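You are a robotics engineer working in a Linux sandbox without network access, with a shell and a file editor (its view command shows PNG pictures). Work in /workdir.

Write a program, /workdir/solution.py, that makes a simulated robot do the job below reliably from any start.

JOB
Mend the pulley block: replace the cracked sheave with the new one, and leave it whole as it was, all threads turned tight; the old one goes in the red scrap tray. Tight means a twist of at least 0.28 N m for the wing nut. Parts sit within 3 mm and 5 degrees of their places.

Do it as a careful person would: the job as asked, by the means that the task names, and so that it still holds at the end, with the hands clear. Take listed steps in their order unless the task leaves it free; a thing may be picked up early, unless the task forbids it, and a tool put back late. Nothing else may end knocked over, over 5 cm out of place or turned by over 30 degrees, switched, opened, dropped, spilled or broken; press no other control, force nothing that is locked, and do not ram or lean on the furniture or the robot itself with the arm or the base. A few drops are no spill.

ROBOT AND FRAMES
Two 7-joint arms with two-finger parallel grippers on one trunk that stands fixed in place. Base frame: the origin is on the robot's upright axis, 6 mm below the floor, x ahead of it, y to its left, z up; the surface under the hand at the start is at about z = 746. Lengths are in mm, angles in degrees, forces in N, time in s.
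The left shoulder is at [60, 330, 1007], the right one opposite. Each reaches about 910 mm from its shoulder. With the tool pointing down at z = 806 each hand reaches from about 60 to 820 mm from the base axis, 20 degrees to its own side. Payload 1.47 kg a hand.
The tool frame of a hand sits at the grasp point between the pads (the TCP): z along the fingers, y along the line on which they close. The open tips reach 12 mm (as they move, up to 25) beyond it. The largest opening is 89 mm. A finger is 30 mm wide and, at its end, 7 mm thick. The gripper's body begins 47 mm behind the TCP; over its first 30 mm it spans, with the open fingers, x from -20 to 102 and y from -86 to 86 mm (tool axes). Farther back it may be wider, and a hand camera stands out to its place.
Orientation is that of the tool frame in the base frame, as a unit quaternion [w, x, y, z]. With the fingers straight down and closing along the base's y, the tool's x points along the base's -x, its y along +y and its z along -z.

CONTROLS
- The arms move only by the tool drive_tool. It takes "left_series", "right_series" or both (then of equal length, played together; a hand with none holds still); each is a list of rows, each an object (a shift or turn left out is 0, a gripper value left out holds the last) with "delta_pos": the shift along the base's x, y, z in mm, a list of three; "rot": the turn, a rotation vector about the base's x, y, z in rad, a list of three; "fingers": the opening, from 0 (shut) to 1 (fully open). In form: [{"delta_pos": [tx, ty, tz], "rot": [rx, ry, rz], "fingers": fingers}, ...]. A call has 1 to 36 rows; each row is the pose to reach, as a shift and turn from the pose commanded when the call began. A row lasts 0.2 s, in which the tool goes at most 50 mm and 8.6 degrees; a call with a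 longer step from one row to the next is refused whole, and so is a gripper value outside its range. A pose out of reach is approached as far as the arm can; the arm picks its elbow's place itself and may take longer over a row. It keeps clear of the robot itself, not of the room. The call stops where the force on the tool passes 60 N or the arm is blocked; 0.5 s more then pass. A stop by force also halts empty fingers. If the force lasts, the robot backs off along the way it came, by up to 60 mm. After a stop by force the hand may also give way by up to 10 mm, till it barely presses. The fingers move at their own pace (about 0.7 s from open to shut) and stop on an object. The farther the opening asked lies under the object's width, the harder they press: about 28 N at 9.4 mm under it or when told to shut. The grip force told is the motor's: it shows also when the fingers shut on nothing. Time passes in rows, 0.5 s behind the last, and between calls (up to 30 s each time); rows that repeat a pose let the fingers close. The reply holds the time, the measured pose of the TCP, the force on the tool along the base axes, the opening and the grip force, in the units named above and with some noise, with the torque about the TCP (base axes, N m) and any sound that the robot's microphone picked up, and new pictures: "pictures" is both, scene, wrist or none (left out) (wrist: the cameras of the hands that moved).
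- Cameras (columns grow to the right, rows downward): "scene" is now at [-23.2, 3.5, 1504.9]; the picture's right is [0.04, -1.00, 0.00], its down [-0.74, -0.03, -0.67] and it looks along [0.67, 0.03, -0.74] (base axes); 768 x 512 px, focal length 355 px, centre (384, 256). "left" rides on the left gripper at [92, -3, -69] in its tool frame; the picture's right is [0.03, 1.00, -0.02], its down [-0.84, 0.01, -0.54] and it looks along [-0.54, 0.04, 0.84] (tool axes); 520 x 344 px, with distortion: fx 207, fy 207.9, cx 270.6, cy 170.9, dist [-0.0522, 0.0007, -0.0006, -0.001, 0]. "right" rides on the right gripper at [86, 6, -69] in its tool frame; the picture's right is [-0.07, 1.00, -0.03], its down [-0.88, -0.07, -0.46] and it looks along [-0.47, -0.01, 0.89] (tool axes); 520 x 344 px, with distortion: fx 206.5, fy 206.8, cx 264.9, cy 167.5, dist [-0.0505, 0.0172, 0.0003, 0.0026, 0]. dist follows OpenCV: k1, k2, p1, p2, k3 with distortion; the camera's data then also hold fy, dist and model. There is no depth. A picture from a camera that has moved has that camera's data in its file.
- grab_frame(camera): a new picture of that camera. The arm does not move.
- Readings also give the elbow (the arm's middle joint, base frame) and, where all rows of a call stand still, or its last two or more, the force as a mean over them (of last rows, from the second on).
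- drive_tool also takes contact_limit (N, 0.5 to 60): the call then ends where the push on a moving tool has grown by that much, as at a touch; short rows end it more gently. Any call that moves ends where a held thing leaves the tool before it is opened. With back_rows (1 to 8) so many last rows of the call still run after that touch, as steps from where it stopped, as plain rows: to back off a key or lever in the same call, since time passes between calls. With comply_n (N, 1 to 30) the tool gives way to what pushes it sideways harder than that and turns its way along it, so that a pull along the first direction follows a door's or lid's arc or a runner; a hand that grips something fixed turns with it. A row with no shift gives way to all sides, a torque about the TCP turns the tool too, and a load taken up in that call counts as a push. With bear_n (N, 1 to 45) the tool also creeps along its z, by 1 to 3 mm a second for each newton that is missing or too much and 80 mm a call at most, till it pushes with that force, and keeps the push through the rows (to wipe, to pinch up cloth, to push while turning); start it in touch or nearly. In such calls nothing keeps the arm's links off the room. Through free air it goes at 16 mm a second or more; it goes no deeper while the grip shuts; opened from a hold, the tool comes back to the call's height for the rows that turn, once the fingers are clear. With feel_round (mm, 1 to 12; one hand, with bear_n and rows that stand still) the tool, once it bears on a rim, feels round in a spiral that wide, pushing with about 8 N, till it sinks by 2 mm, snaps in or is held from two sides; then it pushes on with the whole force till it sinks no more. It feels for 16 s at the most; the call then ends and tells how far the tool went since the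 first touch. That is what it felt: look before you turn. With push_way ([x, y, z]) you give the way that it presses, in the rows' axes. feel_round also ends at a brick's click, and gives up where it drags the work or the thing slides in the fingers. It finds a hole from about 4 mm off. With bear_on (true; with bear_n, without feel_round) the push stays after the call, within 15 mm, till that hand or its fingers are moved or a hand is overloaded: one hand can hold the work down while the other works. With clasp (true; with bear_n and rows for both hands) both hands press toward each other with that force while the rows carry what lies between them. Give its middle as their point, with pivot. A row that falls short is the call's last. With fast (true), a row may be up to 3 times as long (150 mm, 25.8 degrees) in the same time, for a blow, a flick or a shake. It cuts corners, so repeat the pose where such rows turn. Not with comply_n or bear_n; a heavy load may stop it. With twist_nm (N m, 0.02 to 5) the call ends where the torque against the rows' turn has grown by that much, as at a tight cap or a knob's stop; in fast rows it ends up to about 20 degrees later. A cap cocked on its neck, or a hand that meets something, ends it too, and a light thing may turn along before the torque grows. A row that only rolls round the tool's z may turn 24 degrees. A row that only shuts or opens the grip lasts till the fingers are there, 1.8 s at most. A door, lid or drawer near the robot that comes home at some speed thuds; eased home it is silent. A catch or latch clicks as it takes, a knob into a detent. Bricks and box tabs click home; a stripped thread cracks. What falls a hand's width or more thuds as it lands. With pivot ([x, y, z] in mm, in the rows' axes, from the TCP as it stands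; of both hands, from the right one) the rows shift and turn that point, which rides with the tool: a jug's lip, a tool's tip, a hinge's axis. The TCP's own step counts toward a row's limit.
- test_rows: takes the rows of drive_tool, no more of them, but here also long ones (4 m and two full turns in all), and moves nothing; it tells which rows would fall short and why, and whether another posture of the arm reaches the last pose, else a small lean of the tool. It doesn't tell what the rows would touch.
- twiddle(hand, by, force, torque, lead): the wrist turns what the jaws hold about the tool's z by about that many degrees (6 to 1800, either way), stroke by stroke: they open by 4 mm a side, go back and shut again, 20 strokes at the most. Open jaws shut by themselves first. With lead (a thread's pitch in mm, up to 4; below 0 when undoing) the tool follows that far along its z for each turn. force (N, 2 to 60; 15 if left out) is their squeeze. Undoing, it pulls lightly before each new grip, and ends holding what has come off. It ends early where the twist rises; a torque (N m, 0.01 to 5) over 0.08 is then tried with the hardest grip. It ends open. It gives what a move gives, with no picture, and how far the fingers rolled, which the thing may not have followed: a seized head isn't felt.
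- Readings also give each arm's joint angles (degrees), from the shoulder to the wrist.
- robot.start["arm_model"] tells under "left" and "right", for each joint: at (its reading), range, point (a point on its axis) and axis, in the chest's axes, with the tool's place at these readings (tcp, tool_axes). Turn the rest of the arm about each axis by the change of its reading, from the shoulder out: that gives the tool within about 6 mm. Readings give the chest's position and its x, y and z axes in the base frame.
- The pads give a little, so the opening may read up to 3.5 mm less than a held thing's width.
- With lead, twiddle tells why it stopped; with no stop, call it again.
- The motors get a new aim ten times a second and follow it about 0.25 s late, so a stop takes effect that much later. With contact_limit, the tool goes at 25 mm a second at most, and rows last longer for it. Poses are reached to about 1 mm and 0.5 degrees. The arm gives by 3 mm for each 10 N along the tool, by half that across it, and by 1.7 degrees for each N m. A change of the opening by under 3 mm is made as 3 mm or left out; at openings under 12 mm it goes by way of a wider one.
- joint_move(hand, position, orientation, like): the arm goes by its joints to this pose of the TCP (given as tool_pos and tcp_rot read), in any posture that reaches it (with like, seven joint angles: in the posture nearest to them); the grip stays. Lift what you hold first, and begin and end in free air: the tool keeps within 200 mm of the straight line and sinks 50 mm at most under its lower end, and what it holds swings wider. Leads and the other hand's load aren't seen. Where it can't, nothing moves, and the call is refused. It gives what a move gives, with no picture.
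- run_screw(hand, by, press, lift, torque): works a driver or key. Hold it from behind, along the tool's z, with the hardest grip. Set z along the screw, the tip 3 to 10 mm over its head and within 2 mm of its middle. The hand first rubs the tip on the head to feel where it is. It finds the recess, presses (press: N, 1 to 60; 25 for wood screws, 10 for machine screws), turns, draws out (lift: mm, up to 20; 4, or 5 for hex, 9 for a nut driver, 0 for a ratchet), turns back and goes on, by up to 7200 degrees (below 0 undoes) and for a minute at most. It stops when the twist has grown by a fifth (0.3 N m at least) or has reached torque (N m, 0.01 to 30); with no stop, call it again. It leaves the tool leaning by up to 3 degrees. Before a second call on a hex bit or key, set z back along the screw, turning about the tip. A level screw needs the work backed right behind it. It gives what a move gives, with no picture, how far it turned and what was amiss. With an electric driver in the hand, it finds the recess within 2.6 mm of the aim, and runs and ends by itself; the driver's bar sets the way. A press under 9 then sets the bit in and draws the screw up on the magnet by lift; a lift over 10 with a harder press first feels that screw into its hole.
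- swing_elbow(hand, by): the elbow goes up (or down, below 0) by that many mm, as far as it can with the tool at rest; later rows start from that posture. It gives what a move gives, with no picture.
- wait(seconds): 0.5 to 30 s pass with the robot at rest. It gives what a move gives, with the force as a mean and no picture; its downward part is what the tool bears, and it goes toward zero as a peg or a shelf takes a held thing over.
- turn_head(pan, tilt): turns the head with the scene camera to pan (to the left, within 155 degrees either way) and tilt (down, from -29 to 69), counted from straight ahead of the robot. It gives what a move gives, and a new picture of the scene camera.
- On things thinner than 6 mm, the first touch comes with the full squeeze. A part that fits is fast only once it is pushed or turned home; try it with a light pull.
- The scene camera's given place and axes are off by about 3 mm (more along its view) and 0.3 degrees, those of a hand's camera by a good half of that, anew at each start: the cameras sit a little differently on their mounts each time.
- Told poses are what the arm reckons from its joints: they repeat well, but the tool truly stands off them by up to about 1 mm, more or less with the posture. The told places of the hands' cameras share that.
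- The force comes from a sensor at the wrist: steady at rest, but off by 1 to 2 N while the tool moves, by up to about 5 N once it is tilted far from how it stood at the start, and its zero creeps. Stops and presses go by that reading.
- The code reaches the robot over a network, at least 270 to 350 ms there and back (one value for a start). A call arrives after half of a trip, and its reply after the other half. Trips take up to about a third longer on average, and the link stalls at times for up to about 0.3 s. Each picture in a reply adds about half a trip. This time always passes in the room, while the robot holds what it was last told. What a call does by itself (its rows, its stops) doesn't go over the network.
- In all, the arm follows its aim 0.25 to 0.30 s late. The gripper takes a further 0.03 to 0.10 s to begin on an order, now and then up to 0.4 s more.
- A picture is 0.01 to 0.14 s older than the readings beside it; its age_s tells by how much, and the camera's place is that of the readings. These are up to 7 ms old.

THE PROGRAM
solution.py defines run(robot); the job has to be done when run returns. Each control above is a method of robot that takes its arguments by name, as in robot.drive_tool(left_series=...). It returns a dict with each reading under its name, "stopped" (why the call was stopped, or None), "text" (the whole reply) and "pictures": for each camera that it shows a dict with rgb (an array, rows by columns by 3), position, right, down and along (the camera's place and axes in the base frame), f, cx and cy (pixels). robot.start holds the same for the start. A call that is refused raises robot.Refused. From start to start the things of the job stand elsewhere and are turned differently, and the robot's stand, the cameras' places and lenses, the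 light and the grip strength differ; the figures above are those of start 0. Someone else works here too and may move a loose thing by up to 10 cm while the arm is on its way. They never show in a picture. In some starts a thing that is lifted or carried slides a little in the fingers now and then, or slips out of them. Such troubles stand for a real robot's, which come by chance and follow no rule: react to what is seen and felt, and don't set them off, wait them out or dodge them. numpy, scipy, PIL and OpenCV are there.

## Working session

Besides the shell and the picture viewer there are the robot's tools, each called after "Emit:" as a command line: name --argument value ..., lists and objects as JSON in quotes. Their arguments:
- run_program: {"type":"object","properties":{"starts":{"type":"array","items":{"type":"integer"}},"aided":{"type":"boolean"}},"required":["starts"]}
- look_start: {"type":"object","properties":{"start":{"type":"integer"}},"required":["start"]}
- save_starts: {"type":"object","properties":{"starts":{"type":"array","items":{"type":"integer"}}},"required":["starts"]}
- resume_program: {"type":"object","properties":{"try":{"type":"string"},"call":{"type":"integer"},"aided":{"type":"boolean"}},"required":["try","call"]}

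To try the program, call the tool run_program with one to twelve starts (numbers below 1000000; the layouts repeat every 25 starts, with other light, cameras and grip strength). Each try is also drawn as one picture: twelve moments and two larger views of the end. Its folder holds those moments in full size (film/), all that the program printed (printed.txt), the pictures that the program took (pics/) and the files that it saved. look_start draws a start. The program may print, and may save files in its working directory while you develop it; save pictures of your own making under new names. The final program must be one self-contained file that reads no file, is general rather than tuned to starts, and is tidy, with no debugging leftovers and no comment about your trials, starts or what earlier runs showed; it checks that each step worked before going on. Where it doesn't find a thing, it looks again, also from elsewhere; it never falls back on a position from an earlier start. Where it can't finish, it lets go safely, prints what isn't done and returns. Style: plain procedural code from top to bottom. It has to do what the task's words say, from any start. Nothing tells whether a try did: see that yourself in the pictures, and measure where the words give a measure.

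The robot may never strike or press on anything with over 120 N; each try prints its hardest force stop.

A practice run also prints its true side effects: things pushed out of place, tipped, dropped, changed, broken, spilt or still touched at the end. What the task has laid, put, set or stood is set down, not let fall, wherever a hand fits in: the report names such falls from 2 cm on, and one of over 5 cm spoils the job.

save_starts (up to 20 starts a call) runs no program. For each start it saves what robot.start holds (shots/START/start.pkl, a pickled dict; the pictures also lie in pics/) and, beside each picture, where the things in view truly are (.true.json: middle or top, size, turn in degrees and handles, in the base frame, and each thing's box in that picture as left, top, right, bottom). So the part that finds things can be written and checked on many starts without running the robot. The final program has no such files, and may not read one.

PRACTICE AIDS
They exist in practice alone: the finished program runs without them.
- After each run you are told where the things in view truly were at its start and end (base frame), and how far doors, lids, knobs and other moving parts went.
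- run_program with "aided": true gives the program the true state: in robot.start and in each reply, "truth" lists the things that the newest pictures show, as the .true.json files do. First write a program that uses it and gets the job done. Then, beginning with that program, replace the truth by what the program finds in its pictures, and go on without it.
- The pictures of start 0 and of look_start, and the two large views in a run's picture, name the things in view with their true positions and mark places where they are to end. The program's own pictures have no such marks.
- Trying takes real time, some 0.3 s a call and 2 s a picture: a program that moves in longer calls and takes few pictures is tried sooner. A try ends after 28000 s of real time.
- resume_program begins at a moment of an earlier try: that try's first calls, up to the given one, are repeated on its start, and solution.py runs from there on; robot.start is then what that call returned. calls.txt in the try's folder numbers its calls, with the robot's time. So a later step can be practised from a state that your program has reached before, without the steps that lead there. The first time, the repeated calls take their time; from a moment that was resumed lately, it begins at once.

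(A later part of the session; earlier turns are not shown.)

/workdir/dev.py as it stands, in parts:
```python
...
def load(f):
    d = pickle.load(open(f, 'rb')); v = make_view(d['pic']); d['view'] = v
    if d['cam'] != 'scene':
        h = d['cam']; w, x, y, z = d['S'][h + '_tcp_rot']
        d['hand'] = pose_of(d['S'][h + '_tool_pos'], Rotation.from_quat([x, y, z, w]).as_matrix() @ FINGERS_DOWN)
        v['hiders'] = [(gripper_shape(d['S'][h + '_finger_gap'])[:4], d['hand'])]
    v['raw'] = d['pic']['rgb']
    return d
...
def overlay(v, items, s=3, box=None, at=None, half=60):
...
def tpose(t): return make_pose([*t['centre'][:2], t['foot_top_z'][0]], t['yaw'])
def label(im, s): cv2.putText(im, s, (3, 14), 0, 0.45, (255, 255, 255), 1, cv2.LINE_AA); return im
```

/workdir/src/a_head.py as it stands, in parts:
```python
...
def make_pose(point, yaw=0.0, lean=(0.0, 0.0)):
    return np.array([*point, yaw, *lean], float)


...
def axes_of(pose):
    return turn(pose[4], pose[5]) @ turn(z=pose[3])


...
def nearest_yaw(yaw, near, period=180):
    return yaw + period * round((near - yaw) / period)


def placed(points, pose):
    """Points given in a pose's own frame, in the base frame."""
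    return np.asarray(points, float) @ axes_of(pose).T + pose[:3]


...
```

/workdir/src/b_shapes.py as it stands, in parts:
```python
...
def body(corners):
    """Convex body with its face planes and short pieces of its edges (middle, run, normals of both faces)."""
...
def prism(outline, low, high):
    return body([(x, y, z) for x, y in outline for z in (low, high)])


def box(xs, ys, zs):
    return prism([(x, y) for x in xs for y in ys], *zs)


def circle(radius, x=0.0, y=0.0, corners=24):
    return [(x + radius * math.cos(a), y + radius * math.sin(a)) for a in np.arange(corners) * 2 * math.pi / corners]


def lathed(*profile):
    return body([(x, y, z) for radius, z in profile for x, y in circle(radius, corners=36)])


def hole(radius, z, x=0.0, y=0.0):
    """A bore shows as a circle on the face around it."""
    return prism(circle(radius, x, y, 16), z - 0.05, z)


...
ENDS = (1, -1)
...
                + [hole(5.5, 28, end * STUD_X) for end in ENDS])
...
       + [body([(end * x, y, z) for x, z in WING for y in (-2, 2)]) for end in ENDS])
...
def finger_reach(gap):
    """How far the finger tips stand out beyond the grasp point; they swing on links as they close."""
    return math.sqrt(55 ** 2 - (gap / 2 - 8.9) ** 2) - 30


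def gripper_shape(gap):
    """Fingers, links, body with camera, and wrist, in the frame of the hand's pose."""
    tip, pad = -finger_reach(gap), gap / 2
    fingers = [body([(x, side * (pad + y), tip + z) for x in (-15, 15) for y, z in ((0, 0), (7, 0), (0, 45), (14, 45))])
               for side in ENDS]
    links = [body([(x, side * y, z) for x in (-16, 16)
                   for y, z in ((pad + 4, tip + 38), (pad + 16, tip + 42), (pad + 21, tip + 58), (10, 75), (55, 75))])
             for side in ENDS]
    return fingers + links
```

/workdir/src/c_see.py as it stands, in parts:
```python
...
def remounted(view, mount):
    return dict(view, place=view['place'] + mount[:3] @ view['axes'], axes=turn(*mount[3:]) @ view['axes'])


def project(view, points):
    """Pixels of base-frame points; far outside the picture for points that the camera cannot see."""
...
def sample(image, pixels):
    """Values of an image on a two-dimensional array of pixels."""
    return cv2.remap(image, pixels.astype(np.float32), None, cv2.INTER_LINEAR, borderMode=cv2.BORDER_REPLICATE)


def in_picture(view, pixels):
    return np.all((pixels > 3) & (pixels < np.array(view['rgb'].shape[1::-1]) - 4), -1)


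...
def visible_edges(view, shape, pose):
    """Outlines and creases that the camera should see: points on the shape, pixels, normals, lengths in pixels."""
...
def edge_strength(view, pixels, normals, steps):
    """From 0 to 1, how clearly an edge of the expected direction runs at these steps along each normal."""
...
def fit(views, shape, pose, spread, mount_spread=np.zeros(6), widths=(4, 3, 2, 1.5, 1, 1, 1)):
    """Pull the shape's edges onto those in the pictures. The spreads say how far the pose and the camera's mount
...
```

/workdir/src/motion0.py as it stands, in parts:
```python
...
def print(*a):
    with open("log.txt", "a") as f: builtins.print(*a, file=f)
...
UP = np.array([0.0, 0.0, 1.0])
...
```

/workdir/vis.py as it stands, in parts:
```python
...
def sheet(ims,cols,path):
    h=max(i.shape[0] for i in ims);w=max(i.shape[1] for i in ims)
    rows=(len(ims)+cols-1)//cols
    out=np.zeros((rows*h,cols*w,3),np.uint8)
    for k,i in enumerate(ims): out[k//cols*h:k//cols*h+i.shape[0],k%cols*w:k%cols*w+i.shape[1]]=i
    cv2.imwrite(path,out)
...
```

View /workdir/mine/o1.png

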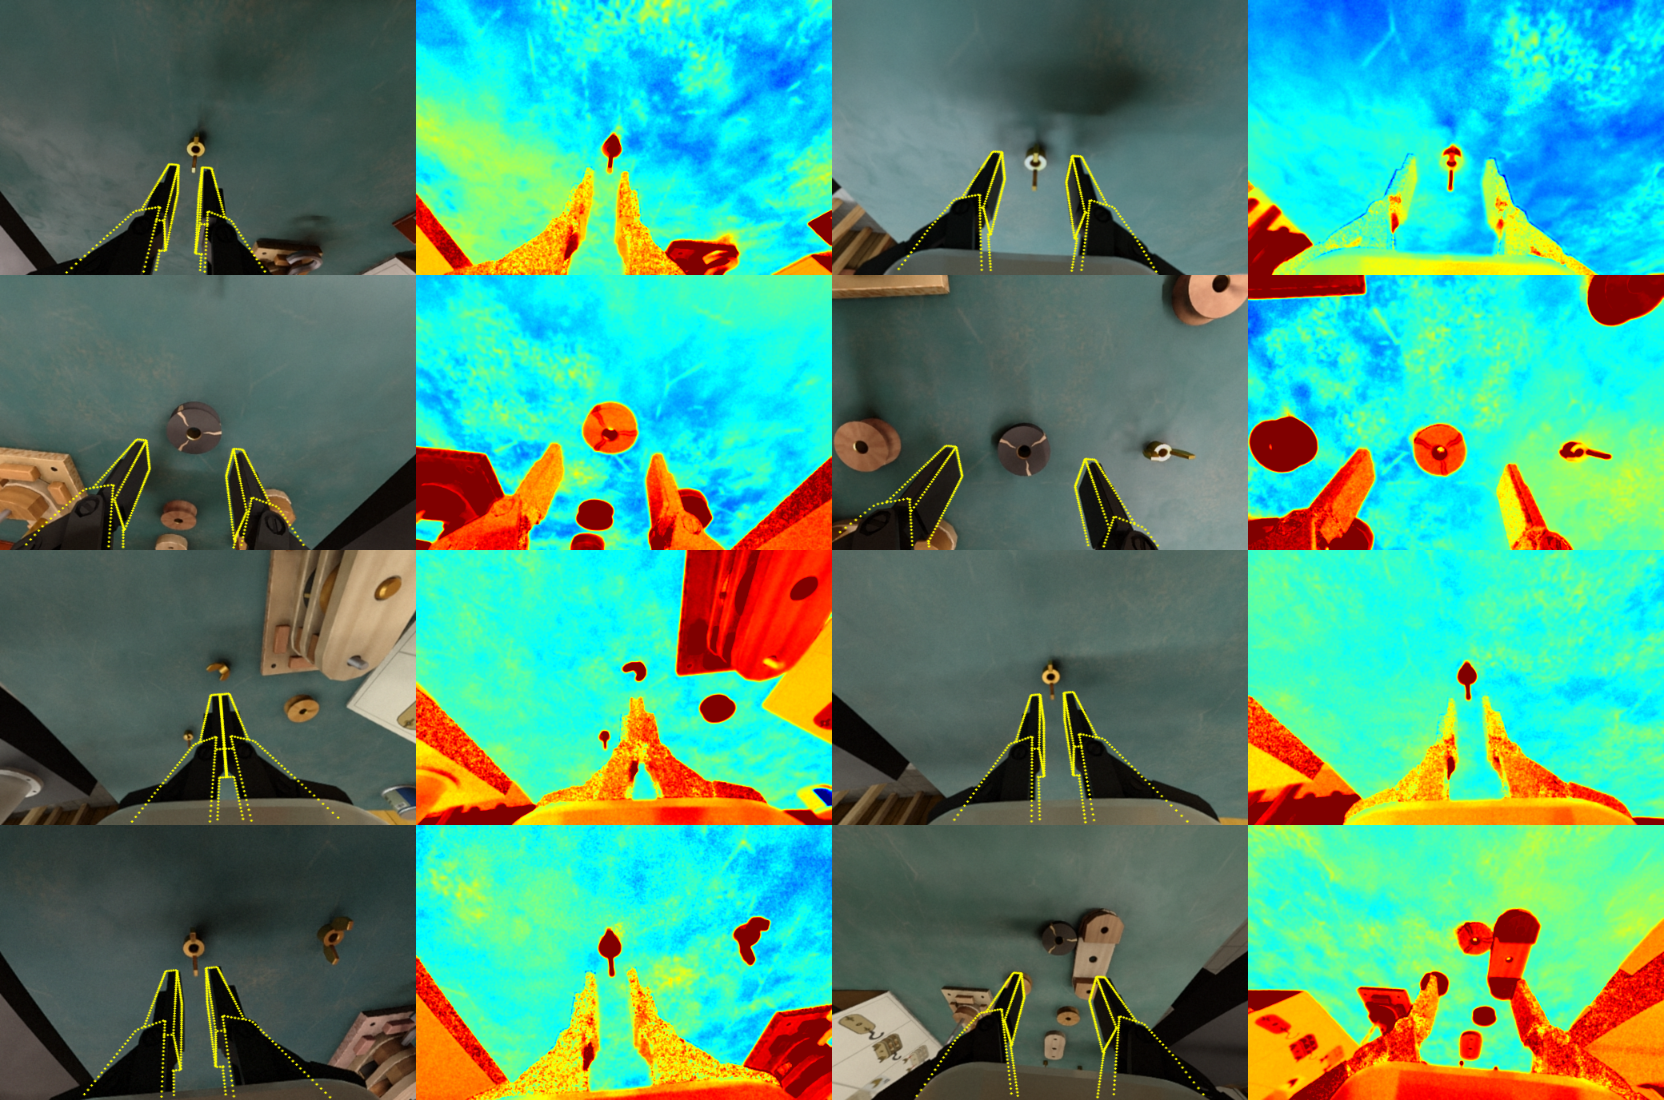

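```bash
cd /workdir && python3 - <<'E'
s=open('src/b_shapes.py').read()
i=s.index('def gripper_shape')
s=s[:i]+'''def gripper_shape(gap):
    """Fingers, their links and the palm, in the frame of the hand's pose."""
    tip, pad = -finger_reach(gap), gap / 2
    finger = [(pad, tip), (pad + 7, tip), (pad, tip + 45), (pad + 16, tip + 45)]
    link = [(pad + 3, tip + 34), (pad + 18, tip + 38), (pad + 24, tip + 56), (12, 70), (66, 55), (66, 70)]
    return ([body([(x, side * y, z) for x in (-15.5, 15.5) for y, z in profile])
             for profile in (finger, link) for side in ENDS] + [box((-24, 24), (-52, 52), (45, 75))])

'''
open('src/b_shapes.py','w').write(s)
E
cat >> src/c_see.py <<'E'

def corners_of(shape):
    return np.vstack([part['corners'] for part in shape])


def paint(image, outlines, value=1):
    """Fill the convex hull of each set of pixels."""
    for pixels in outlines:
        cv2.fillConvexPoly(image, cv2.convexHull(np.round(pixels * 8).astype(np.int32)), value, cv2.LINE_8, 3)
    return image


def silhouette(view, things):
    """Mask of the picture that these shapes at these poses cover."""
    return paint(np.zeros(view['warmth'].shape, np.float32),
                 [project(view, placed(part['corners'], pose)) for shape, pose in things for part in shape])


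def level_grid(centre, cells, cell):
    """Points of a level square grid, with x along its columns and y along its rows."""
    steps = np.arange(-cells, cells + 1) * cell
    return np.dstack([*np.meshgrid(steps, steps), np.zeros((len(steps),) * 2)]) + centre


def search(view, shape, near, radius, yaws, contrast=0.35, count=4):
    """Likely poses of a shape that is warmer in colour than its surroundings, each with its score from 0 to 1."""
    corners = corners_of(shape)
    centre = near[:3] + UP * corners[:, 2].max() / 2
    eye = view['place'] - centre
    cell = max(np.abs(corners).max() / 40, radius / 200, 1.0)
    cells = math.ceil(2.5 * np.abs(corners).max() / cell)
    grid = level_grid(centre, math.ceil(radius / cell) + cells, cell)
    pixels = project(view, grid)
    covered = cv2.dilate(silhouette(view, view['hiders']), np.ones((3, 3)))
    known = in_picture(view, pixels) & (sample(covered, pixels) < 0.5)
    if not known.any():
        return []
    warmth = sample(view['warmth'], pixels)
    signs = known * (np.clip((warmth - np.percentile(warmth[known], 25)) / contrast, 0, 1) - 0.5).astype(np.float32)
    scores = []
    for yaw in yaws:
        spatial = [placed(part['corners'], make_pose(near[:3] - centre, yaw)) for part in shape]
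        flat = [(eye + (points - eye) * eye[2] / (eye[2] - points[:, 2:]))[:, :2] / cell + cells for points in spatial]
        inside = paint(np.zeros((2 * cells + 1,) * 2, np.float32), flat)
        around = cv2.dilate(inside, cv2.getStructuringElement(cv2.MORPH_ELLIPSE, (11, 11))) - inside
        scores.append(cv2.filter2D(signs, -1, inside / inside.sum() - around / around.sum()))
    best, best_yaw = np.max(scores, 0), np.asarray(yaws)[np.argmax(scores, 0)]
    best[np.linalg.norm(grid - centre, axis=2) > radius] = -1
    found = []
    while len(found) < count and best.max() > 0.2:
        at = np.unravel_index(best.argmax(), best.shape)
        found.append((make_pose([*grid[at][:2], near[2]], best_yaw[at]), float(best[at])))
        best[np.linalg.norm(grid - grid[at], axis=2) < 30] = -1
    return found

E
cat > /tmp/s.py <<'E'
exec(open('/workdir/dev.py').read())
import time
MOUNT={(1,'left'):[-2.54,0.1,3.85,0.17,-0.16,-0.16],(6,'right'):[0.3,-0.5,-1.8,0,-0.04,-0.03],(8,'right'):[2.4,0.8,-2.5,.1,.05,.07],(12,'left'):[-1.15,-0.6,2.7,0.17,0,-0.03],(16,'right'):[.6,0,-3.3,.1,-.1,-.04],(22,'left'):[-2.3,1.5,-1.7,.05,-.22,-.19],(24,'right'):[.1,-1.3,-5.1,0,0,0]}
SH={'wing nut':NUT,'top cheek':TOP_CHEEK,'middle cheek':MIDDLE_CHEEK,'sheave':SHEAVE,'new sheave':SHEAVE,'cracked sheave':SHEAVE}
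ims=[]
for f in sorted(glob.glob('runs/010_start*/[0-9]*_parked.pkl')+glob.glob('runs/010_start*/[0-9]*_hover.pkl')):
    d=load(f); s=int(f.split('start')[1].split('/')[0]); k=f.split('/')[-1].split('_')[1]
    v=remounted(d['view'],np.array(MOUNT.get((s,d['cam']),np.zeros(6))))
    T=[t for t in d['truth'] if t['name'].split()[0]==k]
    if not T: continue
    t=min(T,key=lambda t:np.linalg.norm(np.array(t['centre'])-d['hand'][:3])); p0=tpose(t)
    if p0[2]>755 or t['tilt']>3: continue
    sh=SH[t['name']]; t0=time.time()
    C=search(v,sh,p0+[10,-15,0,0,0,0],120,[0] if sh is SHEAVE else np.arange(0,180,10))
    R=[(*fit([v],sh,p,[4,4,0,0 if sh is SHEAVE else 6,0,0])[::2],sc) for p,sc in C]
    if not R: print(f,'NONE'); continue
    i=np.argmin([np.linalg.norm(r[0][:2]-p0[:2]) for r in R]); p,q,sc=R.pop(i)
    print(f[14:-4],d['cam'][0],'cal' if (s,d['cam']) in MOUNT else '   ',(p-p0)[:2].round(1),0 if sh is SHEAVE else round(nearest_yaw(p[3]-p0[3],0),1),f'q{q:.2f} s{sc:.2f}','others',[(round(float(r[1]),2),round(r[2],2)) for r in R],round(time.time()-t0,1))
    if k=='wing' or len(ims)%4==3: ims.append(label(overlay(v,[(sh,p)],5,at=p+[0,0,10,0,0,0],half=36),f[14:-4]))
sheet(ims[:20],5,'mine/o1.png')
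E
python3 /tmp/s.py
```

```text
0/04_wing_parked r     [ 0.3 -0.3] -0.2 q0.48 s0.74 others [(0.07, 0.22)] 0.1
0/08_wing_parked l     [-2.  4.] -0.4 q0.56 s0.75 others [(0.27, 0.21)] 0.1
0/14_top_parked l     [ 1.8 -4.2] -0.3 q0.75 s0.74 others [(0.25, 0.45), (0.28, 0.42), (0.23, 0.33)] 0.2
0/20_sheave_parked l     [ 0.6 -4.5] 0 q0.44 s0.53 others [(0.31, 0.42), (0.15, 0.22)] 0.1
0/26_middle_parked l     [ 1.2 -3.3] -1.1 q0.50 s0.79 others [(0.15, 0.59), (0.21, 0.58), (0.17, 0.43)] 0.2
0/32_cracked_parked l     [ 2.1 -5. ] 0 q0.49 s0.73 others [] 0.0
0/33_cracked_hover l     [3.9 1.7] 0 q0.63 s0.65 others [(0.46, 0.59), (0.09, 0.21), (0.15, 0.21)] 0.1
0/34_cracked_hover l     [4.1 1.8] 0 q0.55 s0.74 others [(0.16, 0.42), (0.15, 0.35), (0.19, 0.2)] 0.1
0/39_cracked_parked l     [-36.8  17.7] 0 q0.10 s0.27 others [(0.13, 0.28), (0.12, 0.27), (0.09, 0.21)] 0.1
0/40_new_hover r     [ 0.8 -0. ] 0 q0.55 s0.58 others [] 0.0
0/45_new_parked r     [ 0.9 -0. ] 0 q0.53 s0.60 others [] 0.0
0/46_new_hover l     [ 0.8 -4.8] 0 q0.47 s0.51 others [(0.17, 0.22)] 0.0
0/53_middle_hover l     [ 1.2 -3.4] -1.1 q0.53 s0.79 others [(0.14, 0.58), (0.21, 0.58), (0.17, 0.42)] 0.2
1/04_wing_parked l cal [ 0.5 -0.7] -1.2 q0.57 s0.69 others [(0.13, 0.2)] 0.1
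1/08_wing_parked l cal [ 0.6 -0.6] -0.4 q0.56 s0.72 others [(0.18, 0.46), (0.17, 0.25), (0.13, 0.24)] 0.1
1/14_top_parked l cal [ 0.2 -0.5] 0.0 q0.78 s0.74 others [(0.24, 0.44), (0.25, 0.43), (0.09, 0.33)] 0.2
1/20_sheave_parked l cal [-0.3 -1.3] 0 q0.52 s0.52 others [(0.18, 0.43), (0.33, 0.42), (0.15, 0.24)] 0.1
1/26_middle_parked l cal [0.2 0.4] 0.1 q0.59 s0.82 others [(0.15, 0.56), (0.19, 0.54), (0.16, 0.53)] 0.2
1/32_cracked_parked l cal [-0.3 -1.4] 0 q0.60 s0.49 others [(0.34, 0.31), (0.18, 0.29), (0.5, 0.24)] 0.1
1/33_cracked_hover l cal [ 0.9 -0.5] 0 q0.62 s0.51 others [(0.19, 0.39), (0.14, 0.29), (0.29, 0.27)] 0.1
1/34_cracked_hover l cal [-0.3 -0.7] 0 q0.68 s0.53 others [(0.42, 0.26), (0.1, 0.25), (0.2, 0.23)] 0.1
12/04_wing_parked r     [-1.6  0.6] -0.4 q0.43 s0.48 others [(0.14, 0.38)] 0.1
12/08_wing_parked l cal [ 0.9 -0.8] -0.6 q0.50 s0.63 others [] 0.1
12/14_top_parked l cal [ 1.1 -0.4] -0.1 q0.74 s0.63 others [(0.26, 0.45), (0.26, 0.41), (0.22, 0.35)] 0.2
12/20_sheave_parked l cal [ 0.4 -1. ] 0 q0.43 s0.53 others [(0.31, 0.29)] 0.0
12/26_middle_parked l cal [0.4 0.9] -1.3 q0.41 s0.72 others [(0.15, 0.58), (0.16, 0.56), (0.16, 0.45)] 0.2
12/32_cracked_parked l cal [ 0.2 -0.8] 0 q0.51 s0.70 others [] 0.0
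12/33_cracked_hover l cal [1.1 0.7] 0 q0.51 s0.70 others [(0.07, 0.21)] 0.0
12/38_cracked_parked l cal [-48.2 -16.9] 0 q0.13 s0.25 others [(0.07, 0.38), (0.1, 0.34), (0.13, 0.25)] 0.1
12/39_new_hover r     [0.7 3.5] 0 q0.54 s0.57 others [] 0.0
12/44_new_parked r     [0.  3.2] 0 q0.55 s0.57 others [] 0.0
12/45_new_hover l cal [-1.1 -0.6] 0 q0.44 s0.52 others [] 0.0
12/52_middle_hover l cal [0.5 1.1] -1.4 q0.41 s0.69 others [(0.13, 0.57), (0.16, 0.57), (0.13, 0.45)] 0.2
12/59_sheave_hover l cal [ 0.5 -0.8] 0 q0.42 s0.53 others [(0.32, 0.28), (0.07, 0.22)] 0.1
12/66_top_hover l cal [ 0.7 -0.8] -0.0 q0.76 s0.65 others [(0.26, 0.45), (0.26, 0.42), (0.22, 0.36)] 0.1
12/73_wing_hover r     [-1.7  0.7] -0.4 q0.44 s0.49 others [(0.16, 0.23)] 0.1
12/80_wing_hover l cal [ 0.9 -0.8] -0.7 q0.53 s0.65 others [] 0.1
16/04_wing_parked r cal [-0.5 -1.5] 0.2 q0.54 s0.74 others [(0.13, 0.25), (0.14, 0.24)] 0.1
16/08_wing_parked r cal [-1.  -1.5] 0.2 q0.49 s0.72 others [(0.16, 0.46), (0.26, 0.24), (0.08, 0.24)] 0.1
16/14_top_parked r cal [-0.3 -0.6] 0.3 q0.69 s0.73 others [(0.24, 0.5), (0.3, 0.42), (0.2, 0.34)] 0.2
16/20_sheave_parked r cal [-1.1 -0.2] 0 q0.40 s0.65 others [(0.09, 0.36), (0.08, 0.32), (0.1, 0.31)] 0.1
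16/26_middle_parked r cal [ 0.7 -0. ] -3.5 q0.27 s0.68 others [(0.14, 0.49), (0.17, 0.48), (0.08, 0.46)] 0.2
22/04_wing_parked l cal [-1.2 -0.8] -0.6 q0.49 s0.68 others [(0.15, 0.21)] 0.1
22/08_wing_parked l cal [ 0.1 -1.7] -0.3 q0.45 s0.69 others [(0.18, 0.53), (0.05, 0.21)] 0.1
22/14_top_parked l cal [-0.5 -0.4] 0.3 q0.73 s0.83 others [(0.26, 0.5), (0.31, 0.49), (0.25, 0.44)] 0.2
22/20_sheave_parked l cal [-2.5 -0.3] 0 q0.38 s0.52 others [(0.29, 0.4), (0.2, 0.33), (0.1, 0.2)] 0.1
22/26_middle_parked l cal [-1.4  0.2] -0.3 q0.52 s0.81 others [(0.16, 0.55), (0.24, 0.51), (0.17, 0.41)] 0.2
24/04_wing_parked r cal [ 0.2 -1.4] -2.6 q0.38 s0.72 others [(0.03, 0.25), (0.26, 0.22)] 0.1
24/08_wing_parked r cal [ 0.2 -1.3] -3.5 q0.39 s0.58 others [(0.19, 0.57), (0.17, 0.29), (0.16, 0.28)] 0.1
24/14_top_parked r cal [-0.4 -0.3] 0.1 q0.65 s0.78 others [(0.22, 0.52), (0.24, 0.51), (0.19, 0.35)] 0.2
24/20_sheave_parked r cal [-1.5  0.3] 0 q0.42 s0.49 others [(0.11, 0.35), (0.26, 0.35), (0.09, 0.22)] 0.1
24/26_middle_parked r cal [-0.3 -1.2] 0.5 q0.49 s0.68 others [(0.2, 0.52), (0.13, 0.49), (0.1, 0.44)] 0.2
24/32_cracked_parked r cal [-0.7 -0. ] 0 q0.45 s0.72 others [(0.23, 0.37), (0.2, 0.34), (0.12, 0.26)] 0.1
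24/33_cracked_hover l     [ 1.  -1.2] 0 q0.48 s0.71 others [(0.18, 0.34), (0.3, 0.32), (0.19, 0.27)] 0.1
24/34_cracked_hover l     [ 0.8 -1.6] 0 q0.55 s0.52 others [(0.25, 0.44), (0.22, 0.43), (0.24, 0.29)] 0.1
24/39_cracked_parked l     [16.6 46.4] 0 q0.10 s0.23 others [(0.06, 0.36), (0.17, 0.35), (0.16, 0.24)] 0.1
24/40_new_hover r cal [-0.3 -1.7] 0 q0.47 s0.56 others [(0.23, 0.29), (0.17, 0.28)] 0.1
6/04_wing_parked r cal [-0.7 -1.8] -0.4 q0.47 s0.74 others [(0.06, 0.24), (0.19, 0.21)] 0.1
8/04_wing_parked r cal [ 0.1 -0.1] -0.9 q0.54 s0.75 others [(0.09, 0.24), (0.21, 0.23)] 0.1
```

View /workdir/mine/o1.png

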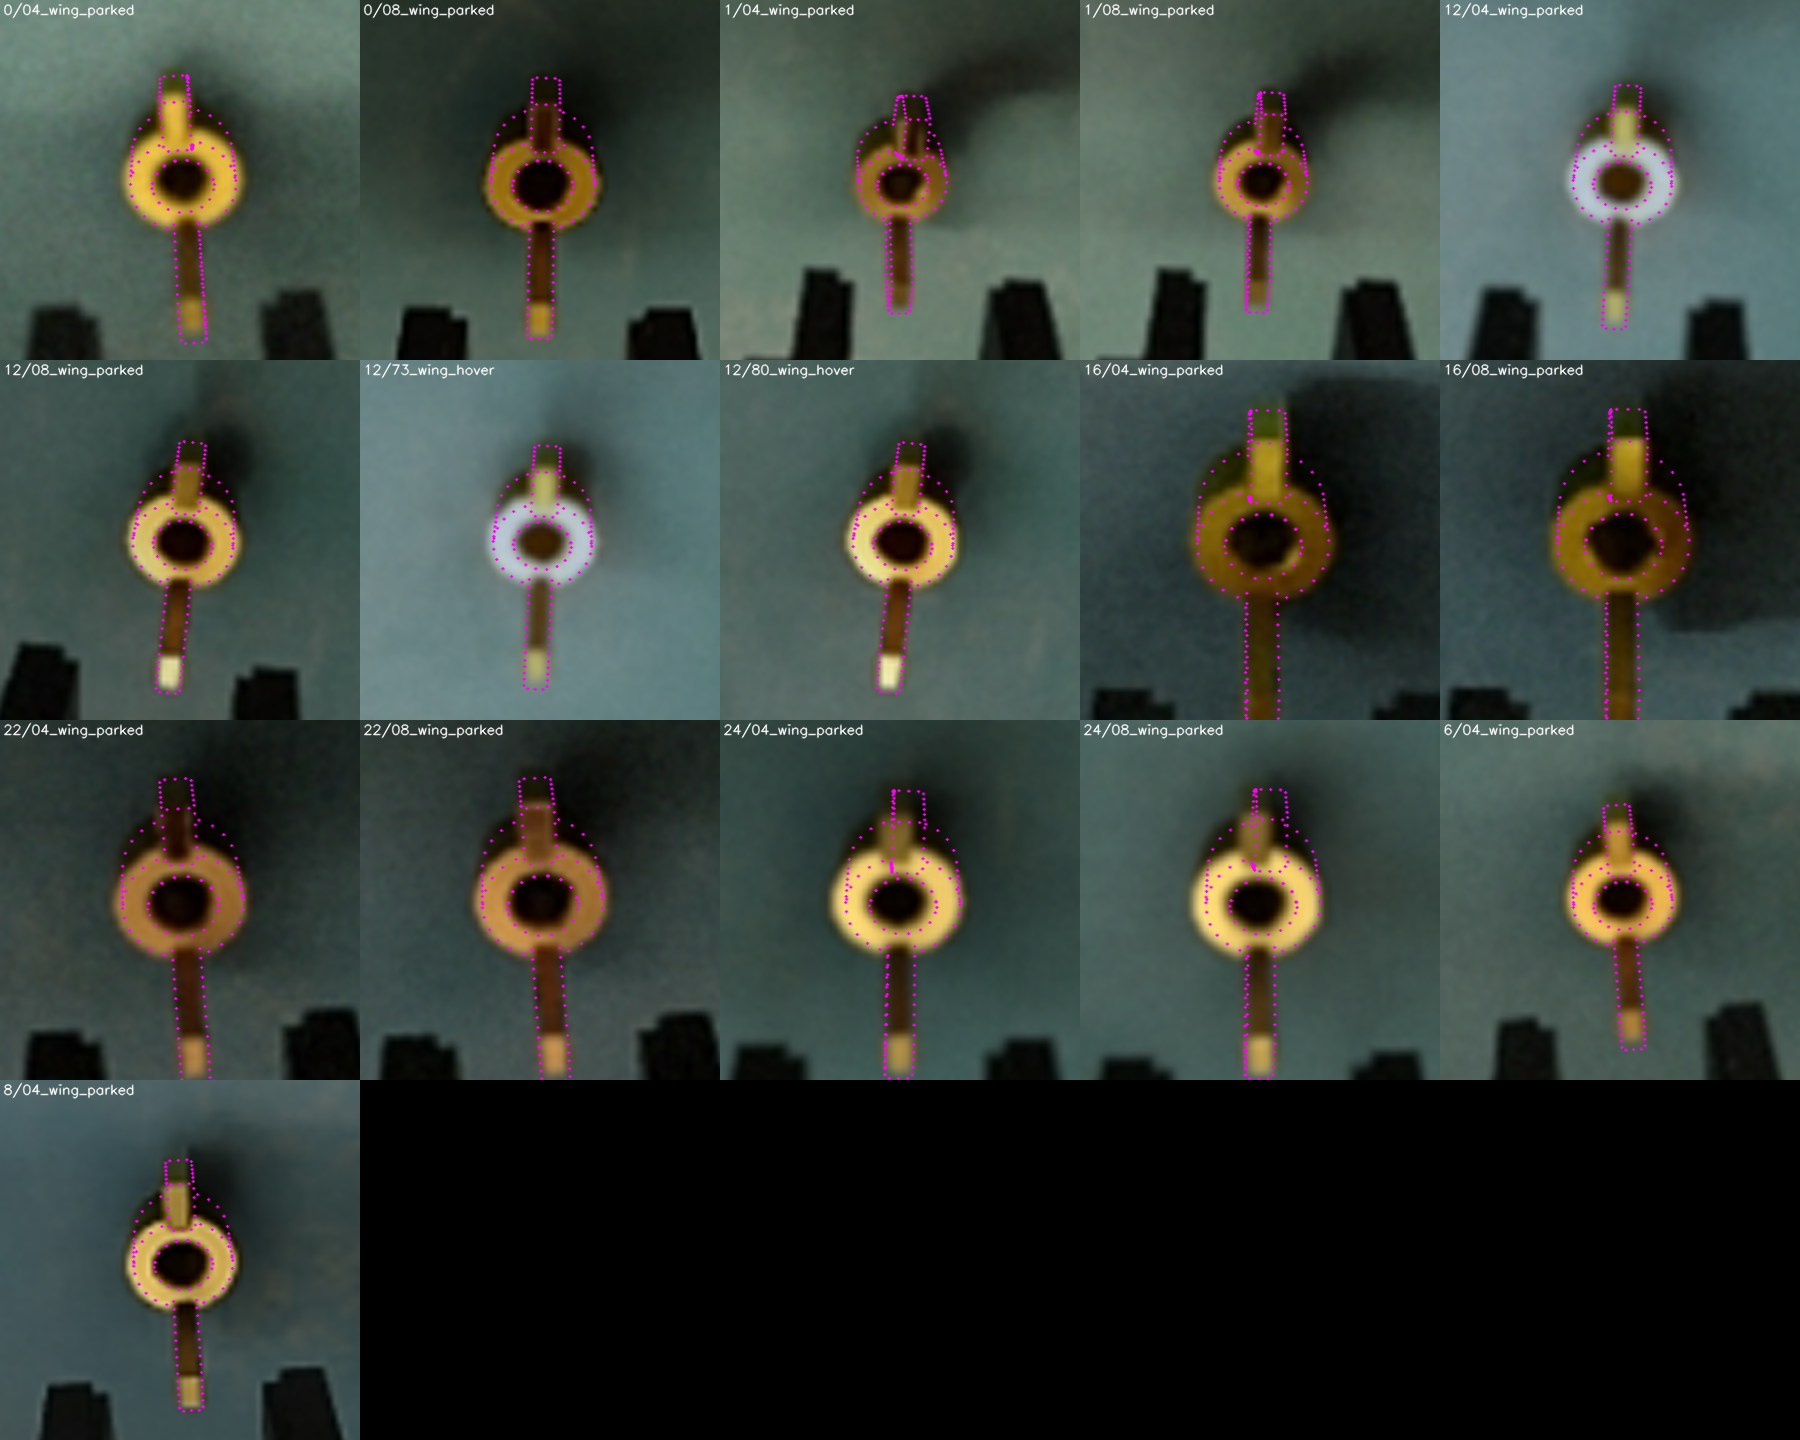

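```bash
cd /workdir && cat > /tmp/dims2.py <<'E'
exec(open('/workdir/dev.py').read())
MOUNT={(1,'left'):[-2.54,0.1,3.85,0.17,-0.16,-0.16],(6,'right'):[0.3,-0.5,-1.8,0,-0.04,-0.03],(8,'right'):[2.4,0.8,-2.5,.1,.05,.07],(12,'left'):[-1.15,-0.6,2.7,0.17,0,-0.03],(16,'right'):[.6,0,-3.3,.1,-.1,-.04],(22,'left'):[-2.3,1.5,-1.7,.05,-.22,-.19],(24,'right'):[.1,-1.3,-5.1,0,0,0]}
KIND={'wing':'nut','top':'top','middle':'mid','sheave':'sh','new':'sh','cracked':'sh'}
DATA={k:[] for k in KIND.values()}
for f in sorted(glob.glob('runs/010_start*/[0-9]*.pkl')):
    if f.split('_')[-1][:-4] not in ('parked','hover','carried','around'): continue
    s=int(f.split('start')[1].split('/')[0]); d=load(f)
    if (s,d['cam']) not in MOUNT: continue
    v=remounted(d['view'],np.array(MOUNT[s,d['cam']]))
    for t in d['truth']:
        k=KIND.get(t['name'].split()[0])
        if not k or t['tilt']>1: continue
        p0=tpose(t); px=project(v,p0[:3])
        if p0[2]>766 or np.linalg.norm(p0[:3]-v['place'])>260 or not (50<px[0]<470 and 40<px[1]<250): continue
        if k=='nut' and p0[2]>752 or k=='nut' and 'carried' in f and 'wing' in f: continue
        if len(DATA[k])<24: DATA[k].append((v,p0,f[14:-4]))
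def b_nut(g):
    W=[(7,g.w0z),(g.w1x,g.w1z),(g.w2x,g.w2z),(g.w3x,g.w3z),(g.w4x,24),(g.w5x,g.bh)]
    return [lathed((g.r0,0),(g.r1,g.bh)),hole(g.nh,g.bh)]+[body([(e*x,y,z) for x,z in W for y in (-g.wt,g.wt)]) for e in ENDS]
def b_sh(g): return [lathed((g.r,0),(g.r,g.fl),(g.gr,8)),lathed((g.gr,8),(g.r,16-g.fl),(g.r,16)),hole(g.h,16)]
def co(g): return [(e*x,y) for e in ENDS for x,y in circle(g.R,g.X,corners=12) if x>g.X-1]
def b_top(g): return [prism(co(g),0,14),hole(g.h0,14)]+[hole(g.h1,14,e*57) for e in ENDS]
def b_mid(g):
    so=[(g.s0,g.y0),(g.x1,g.y0),(g.x2,g.y2),(g.x3,g.y3),(g.x4,0)]
    return [prism(co(g),0,g.t),hole(g.h0,g.t)]+[prism([(e*x,s*y) for x,y in so for s in ENDS],g.t,28) for e in ENDS]+[hole(g.h1,28,e*57) for e in ENDS]
PP={'nut':(b_nut,dict(r0=8.5,r1=9.3,bh=10.5,nh=4.3,wt=2,w0z=2,w1x=17,w1z=7,w2x=21.5,w2z=15,w3x=21.5,w3z=23.5,w4x=14,w5x=7)),
'sh':(b_sh,dict(r=26,fl=1.5,gr=18,h=7)),'top':(b_top,dict(R=29,X=51,h0=7.5,h1=5.5)),
'mid':(b_mid,dict(R=29,X=51,h0=7.5,h1=5.5,t=10,s0=36,y0=27.5,x1=51,x2=64.75,y2=23.8,x3=74.8,y3=13.75,x4=78.5))}
ims=[]
for k,(b,P) in PP.items():
    B=lambda P:b(type('o',(),P))
    for it,step in enumerate((.6,.4,.2)):
        M=B(P); V=[(v,*fit([v],M,p,[3,3,0,0 if k=='sh' else 3,0,0],widths=(2,2,1.5,1,1))[::2]) for v,p,_ in DATA[k]]
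        def score(M):
            tot=n=0
            for v,p,_ in V:
                _,px,nr,l=visible_edges(v,M,p)
                if len(px)<5: continue
                a,s=edge_strength(v,px,nr,np.zeros(1)); tot+=np.sqrt(a[:,0]*s[:,0])@l; n+=l.sum()
            return tot/n
        best=score(M)
        for q in P:
            for sg in (1,-1):
                ok=False
                for _ in range(5):
                    Q=dict(P); Q[q]+=sg*step; sc=score(B(Q))
                    if sc>best: best=sc; P=Q; ok=True
                    else: break
                if ok: break
    print(k,len(V),np.mean([x[2] for x in V]).round(2),{q:round(x,1) for q,x in P.items()},flush=True)
    for (v,p,q),(_,_,n) in list(zip(V,DATA[k]))[1::max(1,len(V)//4)][:4]:
        h={'nut':36,'sh':45,'top':120,'mid':120}[k]
        if k!='top': ims.append(label(overlay(v,[(B(P),p)],round(230/h),at=p+[0,0,10,0,0,0]+np.r_[axes_of(p)[:,0]*(15 if h>100 else 0)*np.sign(axes_of(p)[:,0]@(v['place']-p[:3])),0,0,0],half=h),n))
sheet(ims,4,'mine/o1.png')
E
time python3 /tmp/dims2.py
```

```text
nut 19 0.66 {'r0': 8.7, 'r1': 9.5, 'bh': 10.7, 'nh': 4.3, 'wt': 1.8, 'w0z': 0.2, 'w1x': 17.2, 'w1z': 7.2, 'w2x': 21.5, 'w2z': 15, 'w3x': 21.1, 'w3z': 22.9, 'w4x': 14.0, 'w5x': 7.4}
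sh 24 0.75 {'r': 26.2, 'fl': -0.1, 'gr': 14.0, 'h': 6.4}
top 12 0.79 {'R': 29, 'X': 51, 'h0': 6.7, 'h1': 4.7}
mid 19 0.65 {'R': 29, 'X': 51.6, 'h0': 6.9, 'h1': 4.9, 't': 10.2, 's0': 38.4, 'y0': 24.3, 'x1': 48.8, 'x2': 64.2, 'y2': 23.8, 'x3': 74.4, 'y3': 14.2, 'x4': 78.3}
real	0m15.790s
user	0m15.186s
sys	0m0.535s
```

View /workdir/mine/o1.png

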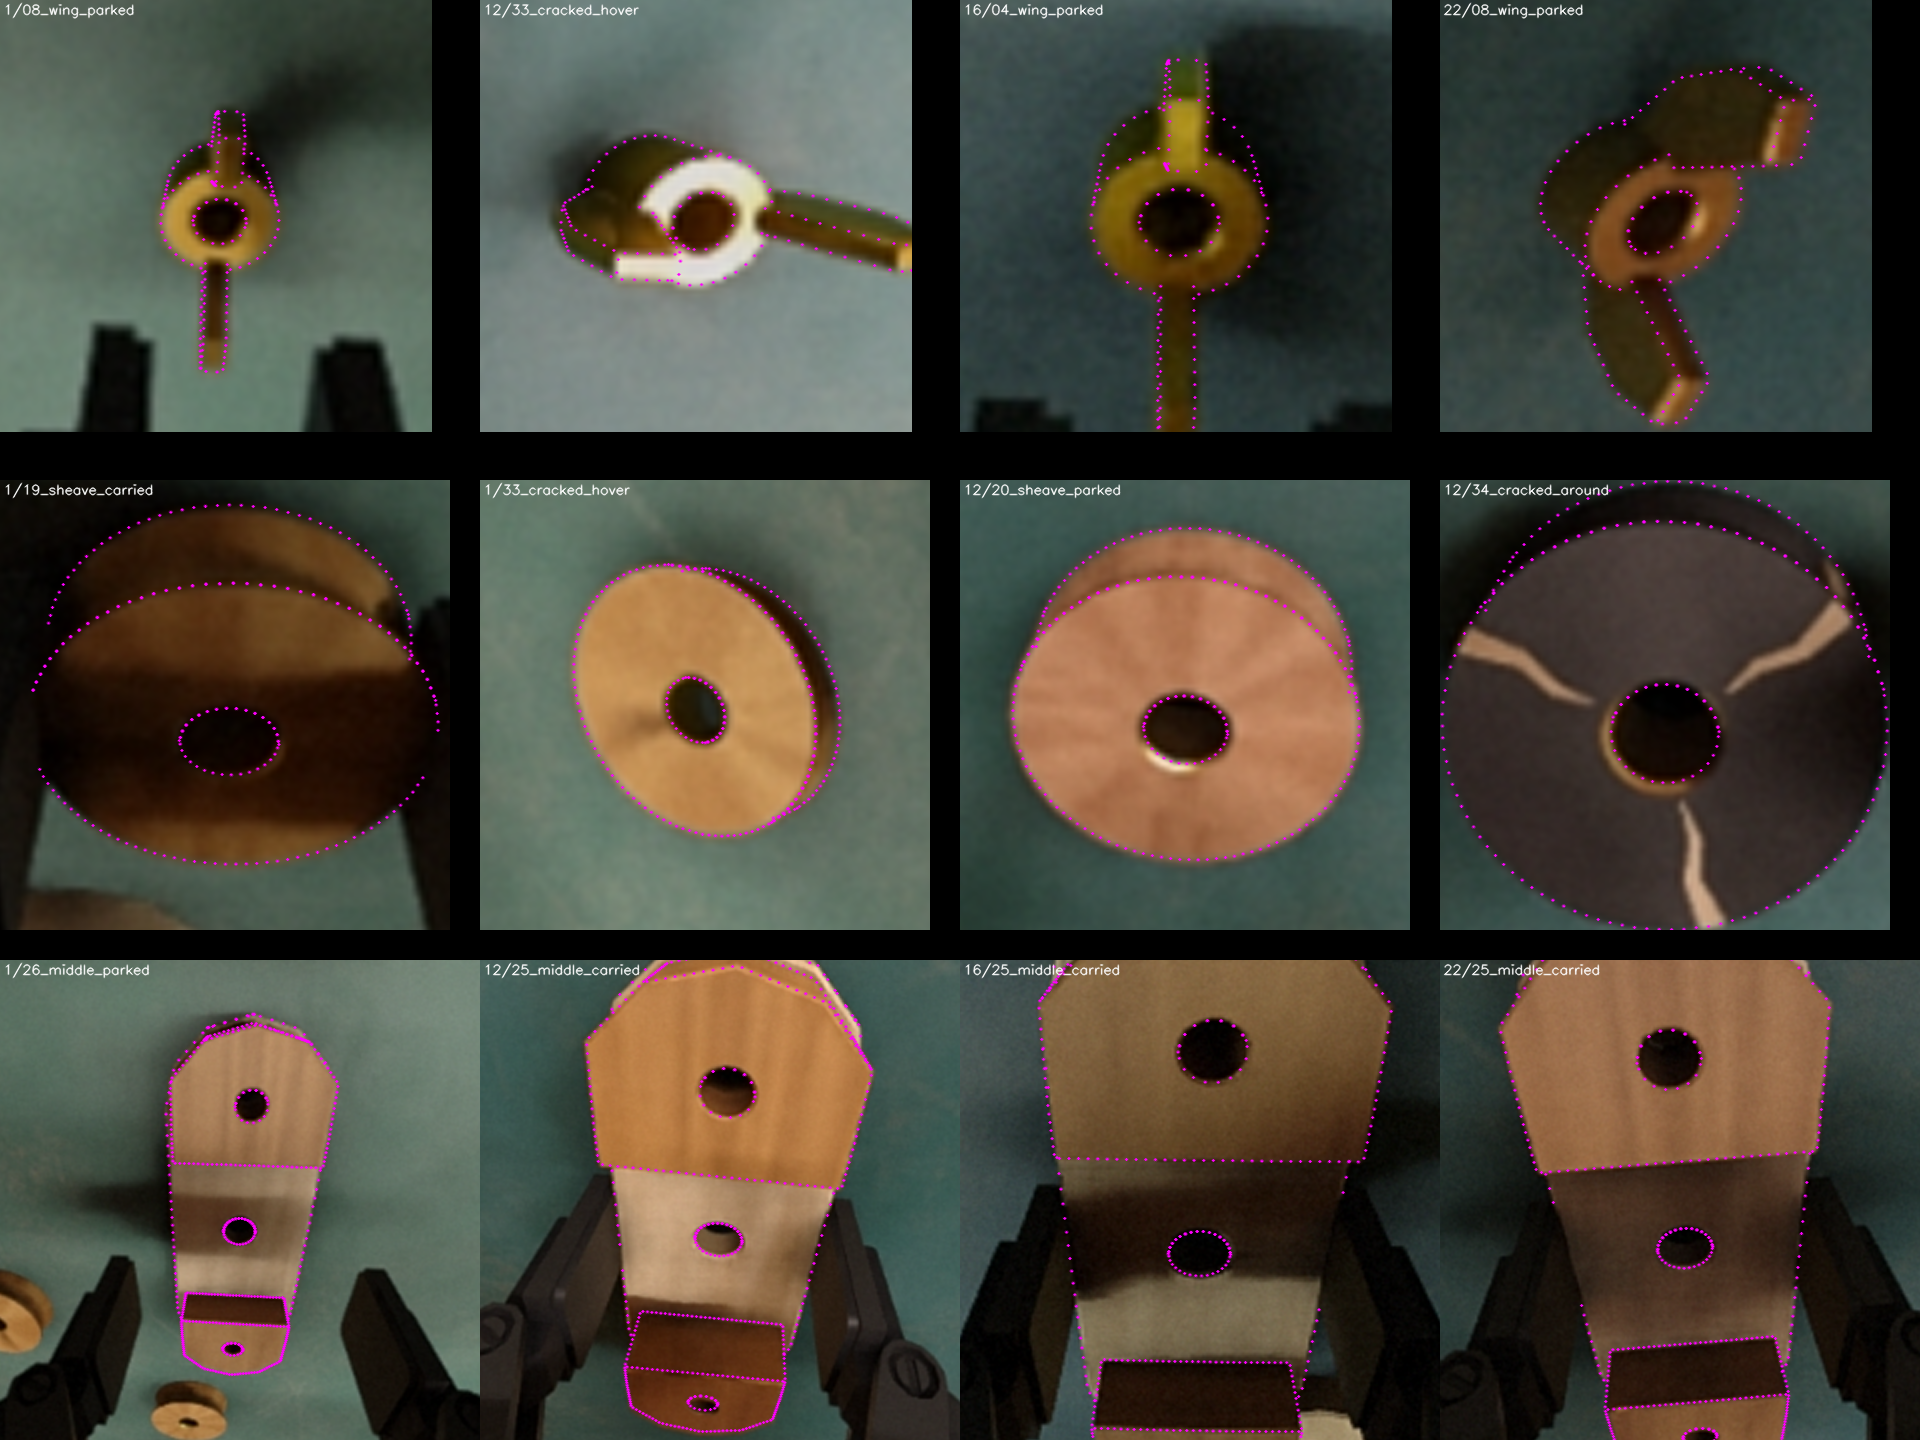

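```bash
cd /workdir && python3 - <<'E'
s=open('/tmp/dims2.py').read()
s=s.replace("so=[(g.s0,g.y0),(g.x1,g.y0),(g.x2,g.y2),(g.x3,g.y3),(g.x4,0)]","so=[(g.s0,g.y0),(g.x2,g.y2),(g.x3,g.y3),(g.x4,0)]").replace("s0=36,y0=27.5,x1=51,x2=64.75,y2=23.8","s0=38,y0=24.5,x2=64.5,y2=24.5")
s=s.replace("for k,(b,P) in PP.items():","for k,(b,P) in list(PP.items())[3:]:")
open('/tmp/dims3.py','w').write(s)
E
python3 /tmp/dims3.py; cat src/b_shapes.py | sed -n 48,85p
```

```text
mid 19 0.63 {'R': 29.4, 'X': 51.2, 'h0': 6.7, 'h1': 4.9, 't': 9.6, 's0': 38.4, 'y0': 24.3, 'x2': 64.1, 'y2': 24.1, 'x3': 74.6, 'y3': 13.9, 'x4': 78.3}
STUD_X = 57.0
ENDS = (1, -1)
CHEEK_END = [(x, y) for x, y in circle(29, 51, corners=12) if x > 50]
CHEEK_OUTLINE = [(end * x, y) for end in ENDS for x, y in CHEEK_END]
SPACER_OUTLINE = [(x, y) for x, y in circle(27.5, 51, corners=12) if x > 50] + [(38, 27.5), (38, -27.5)]


def spacers(low):
    return [prism([(end * x, y) for x, y in SPACER_OUTLINE], low, low + 18) for end in ENDS]


JIG = ([box((-110, 110), (-55, 55), (0, 12))]
       + [box((end * 37, end * 72), (side * 30.5, side * 45), (12, 22)) for end in ENDS for side in ENDS]
       + [box((end * 82, end * 98), (-19.5, 19.5), (12, 22)) for end in ENDS]
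       + [hole(3.5, 12.5, end * 95, side * 40) for end in ENDS for side in ENDS])
HOOK_CHEEK = ([prism(CHEEK_OUTLINE, 12, 26), prism(circle(6, corners=12), 26, 89)] + spacers(26)
              + [prism(circle(4, end * STUD_X, corners=12), 44, 98) for end in ENDS])
HOOK = [prism(circle(30, -128, corners=12), 29, 41), box((-100, -80), (-6, 6), (29, 41))]
TOP_CHEEK = [prism(CHEEK_OUTLINE, 0, 14), hole(7.5, 14)] + [hole(5.5, 14, end * STUD_X) for end in ENDS]
MIDDLE_CHEEK = ([prism(CHEEK_OUTLINE, 0, 10), hole(7.5, 10)] + spacers(10)
                + [hole(5.5, 28, end * STUD_X) for end in ENDS])
SHEAVE = [lathed((25, 0), (25, 1.5), (18, 8)), lathed((18, 8), (25, 14.5), (25, 16)), hole(7, 16)]
WING = [(7, 2), (17, 7), (21.5, 15), (21.5, 23.5), (14, 24), (7, 10)]
NUT = ([prism(circle(8.5), 0, 11), hole(5, 11)]
       + [body([(end * x, y, z) for x, z in WING for y in (-2, 2)]) for end in ENDS])
TRAY = ([box((-60, 60), (-50, 50), (0, 3.5))] + [box((-60, 60), (end * 47, end * 50), (0, 30)) for end in ENDS]
        + [box((end * 57, end * 60), (-50, 50), (0, 30)) for end in ENDS])


def finger_reach(gap):
    """How far the finger tips stand out beyond the grasp point; they swing on links as they close."""
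    return math.sqrt(55 ** 2 - (gap / 2 - 8.9) ** 2) - 30


def gripper_shape(gap):
    """Fingers, their links and the palm, in the frame of the hand's pose."""
    tip, pad = -finger_reach(gap), gap / 2
    finger = [(pad, tip), (pad + 7, tip), (pad, tip + 45), (pad + 16, tip + 45)]
```

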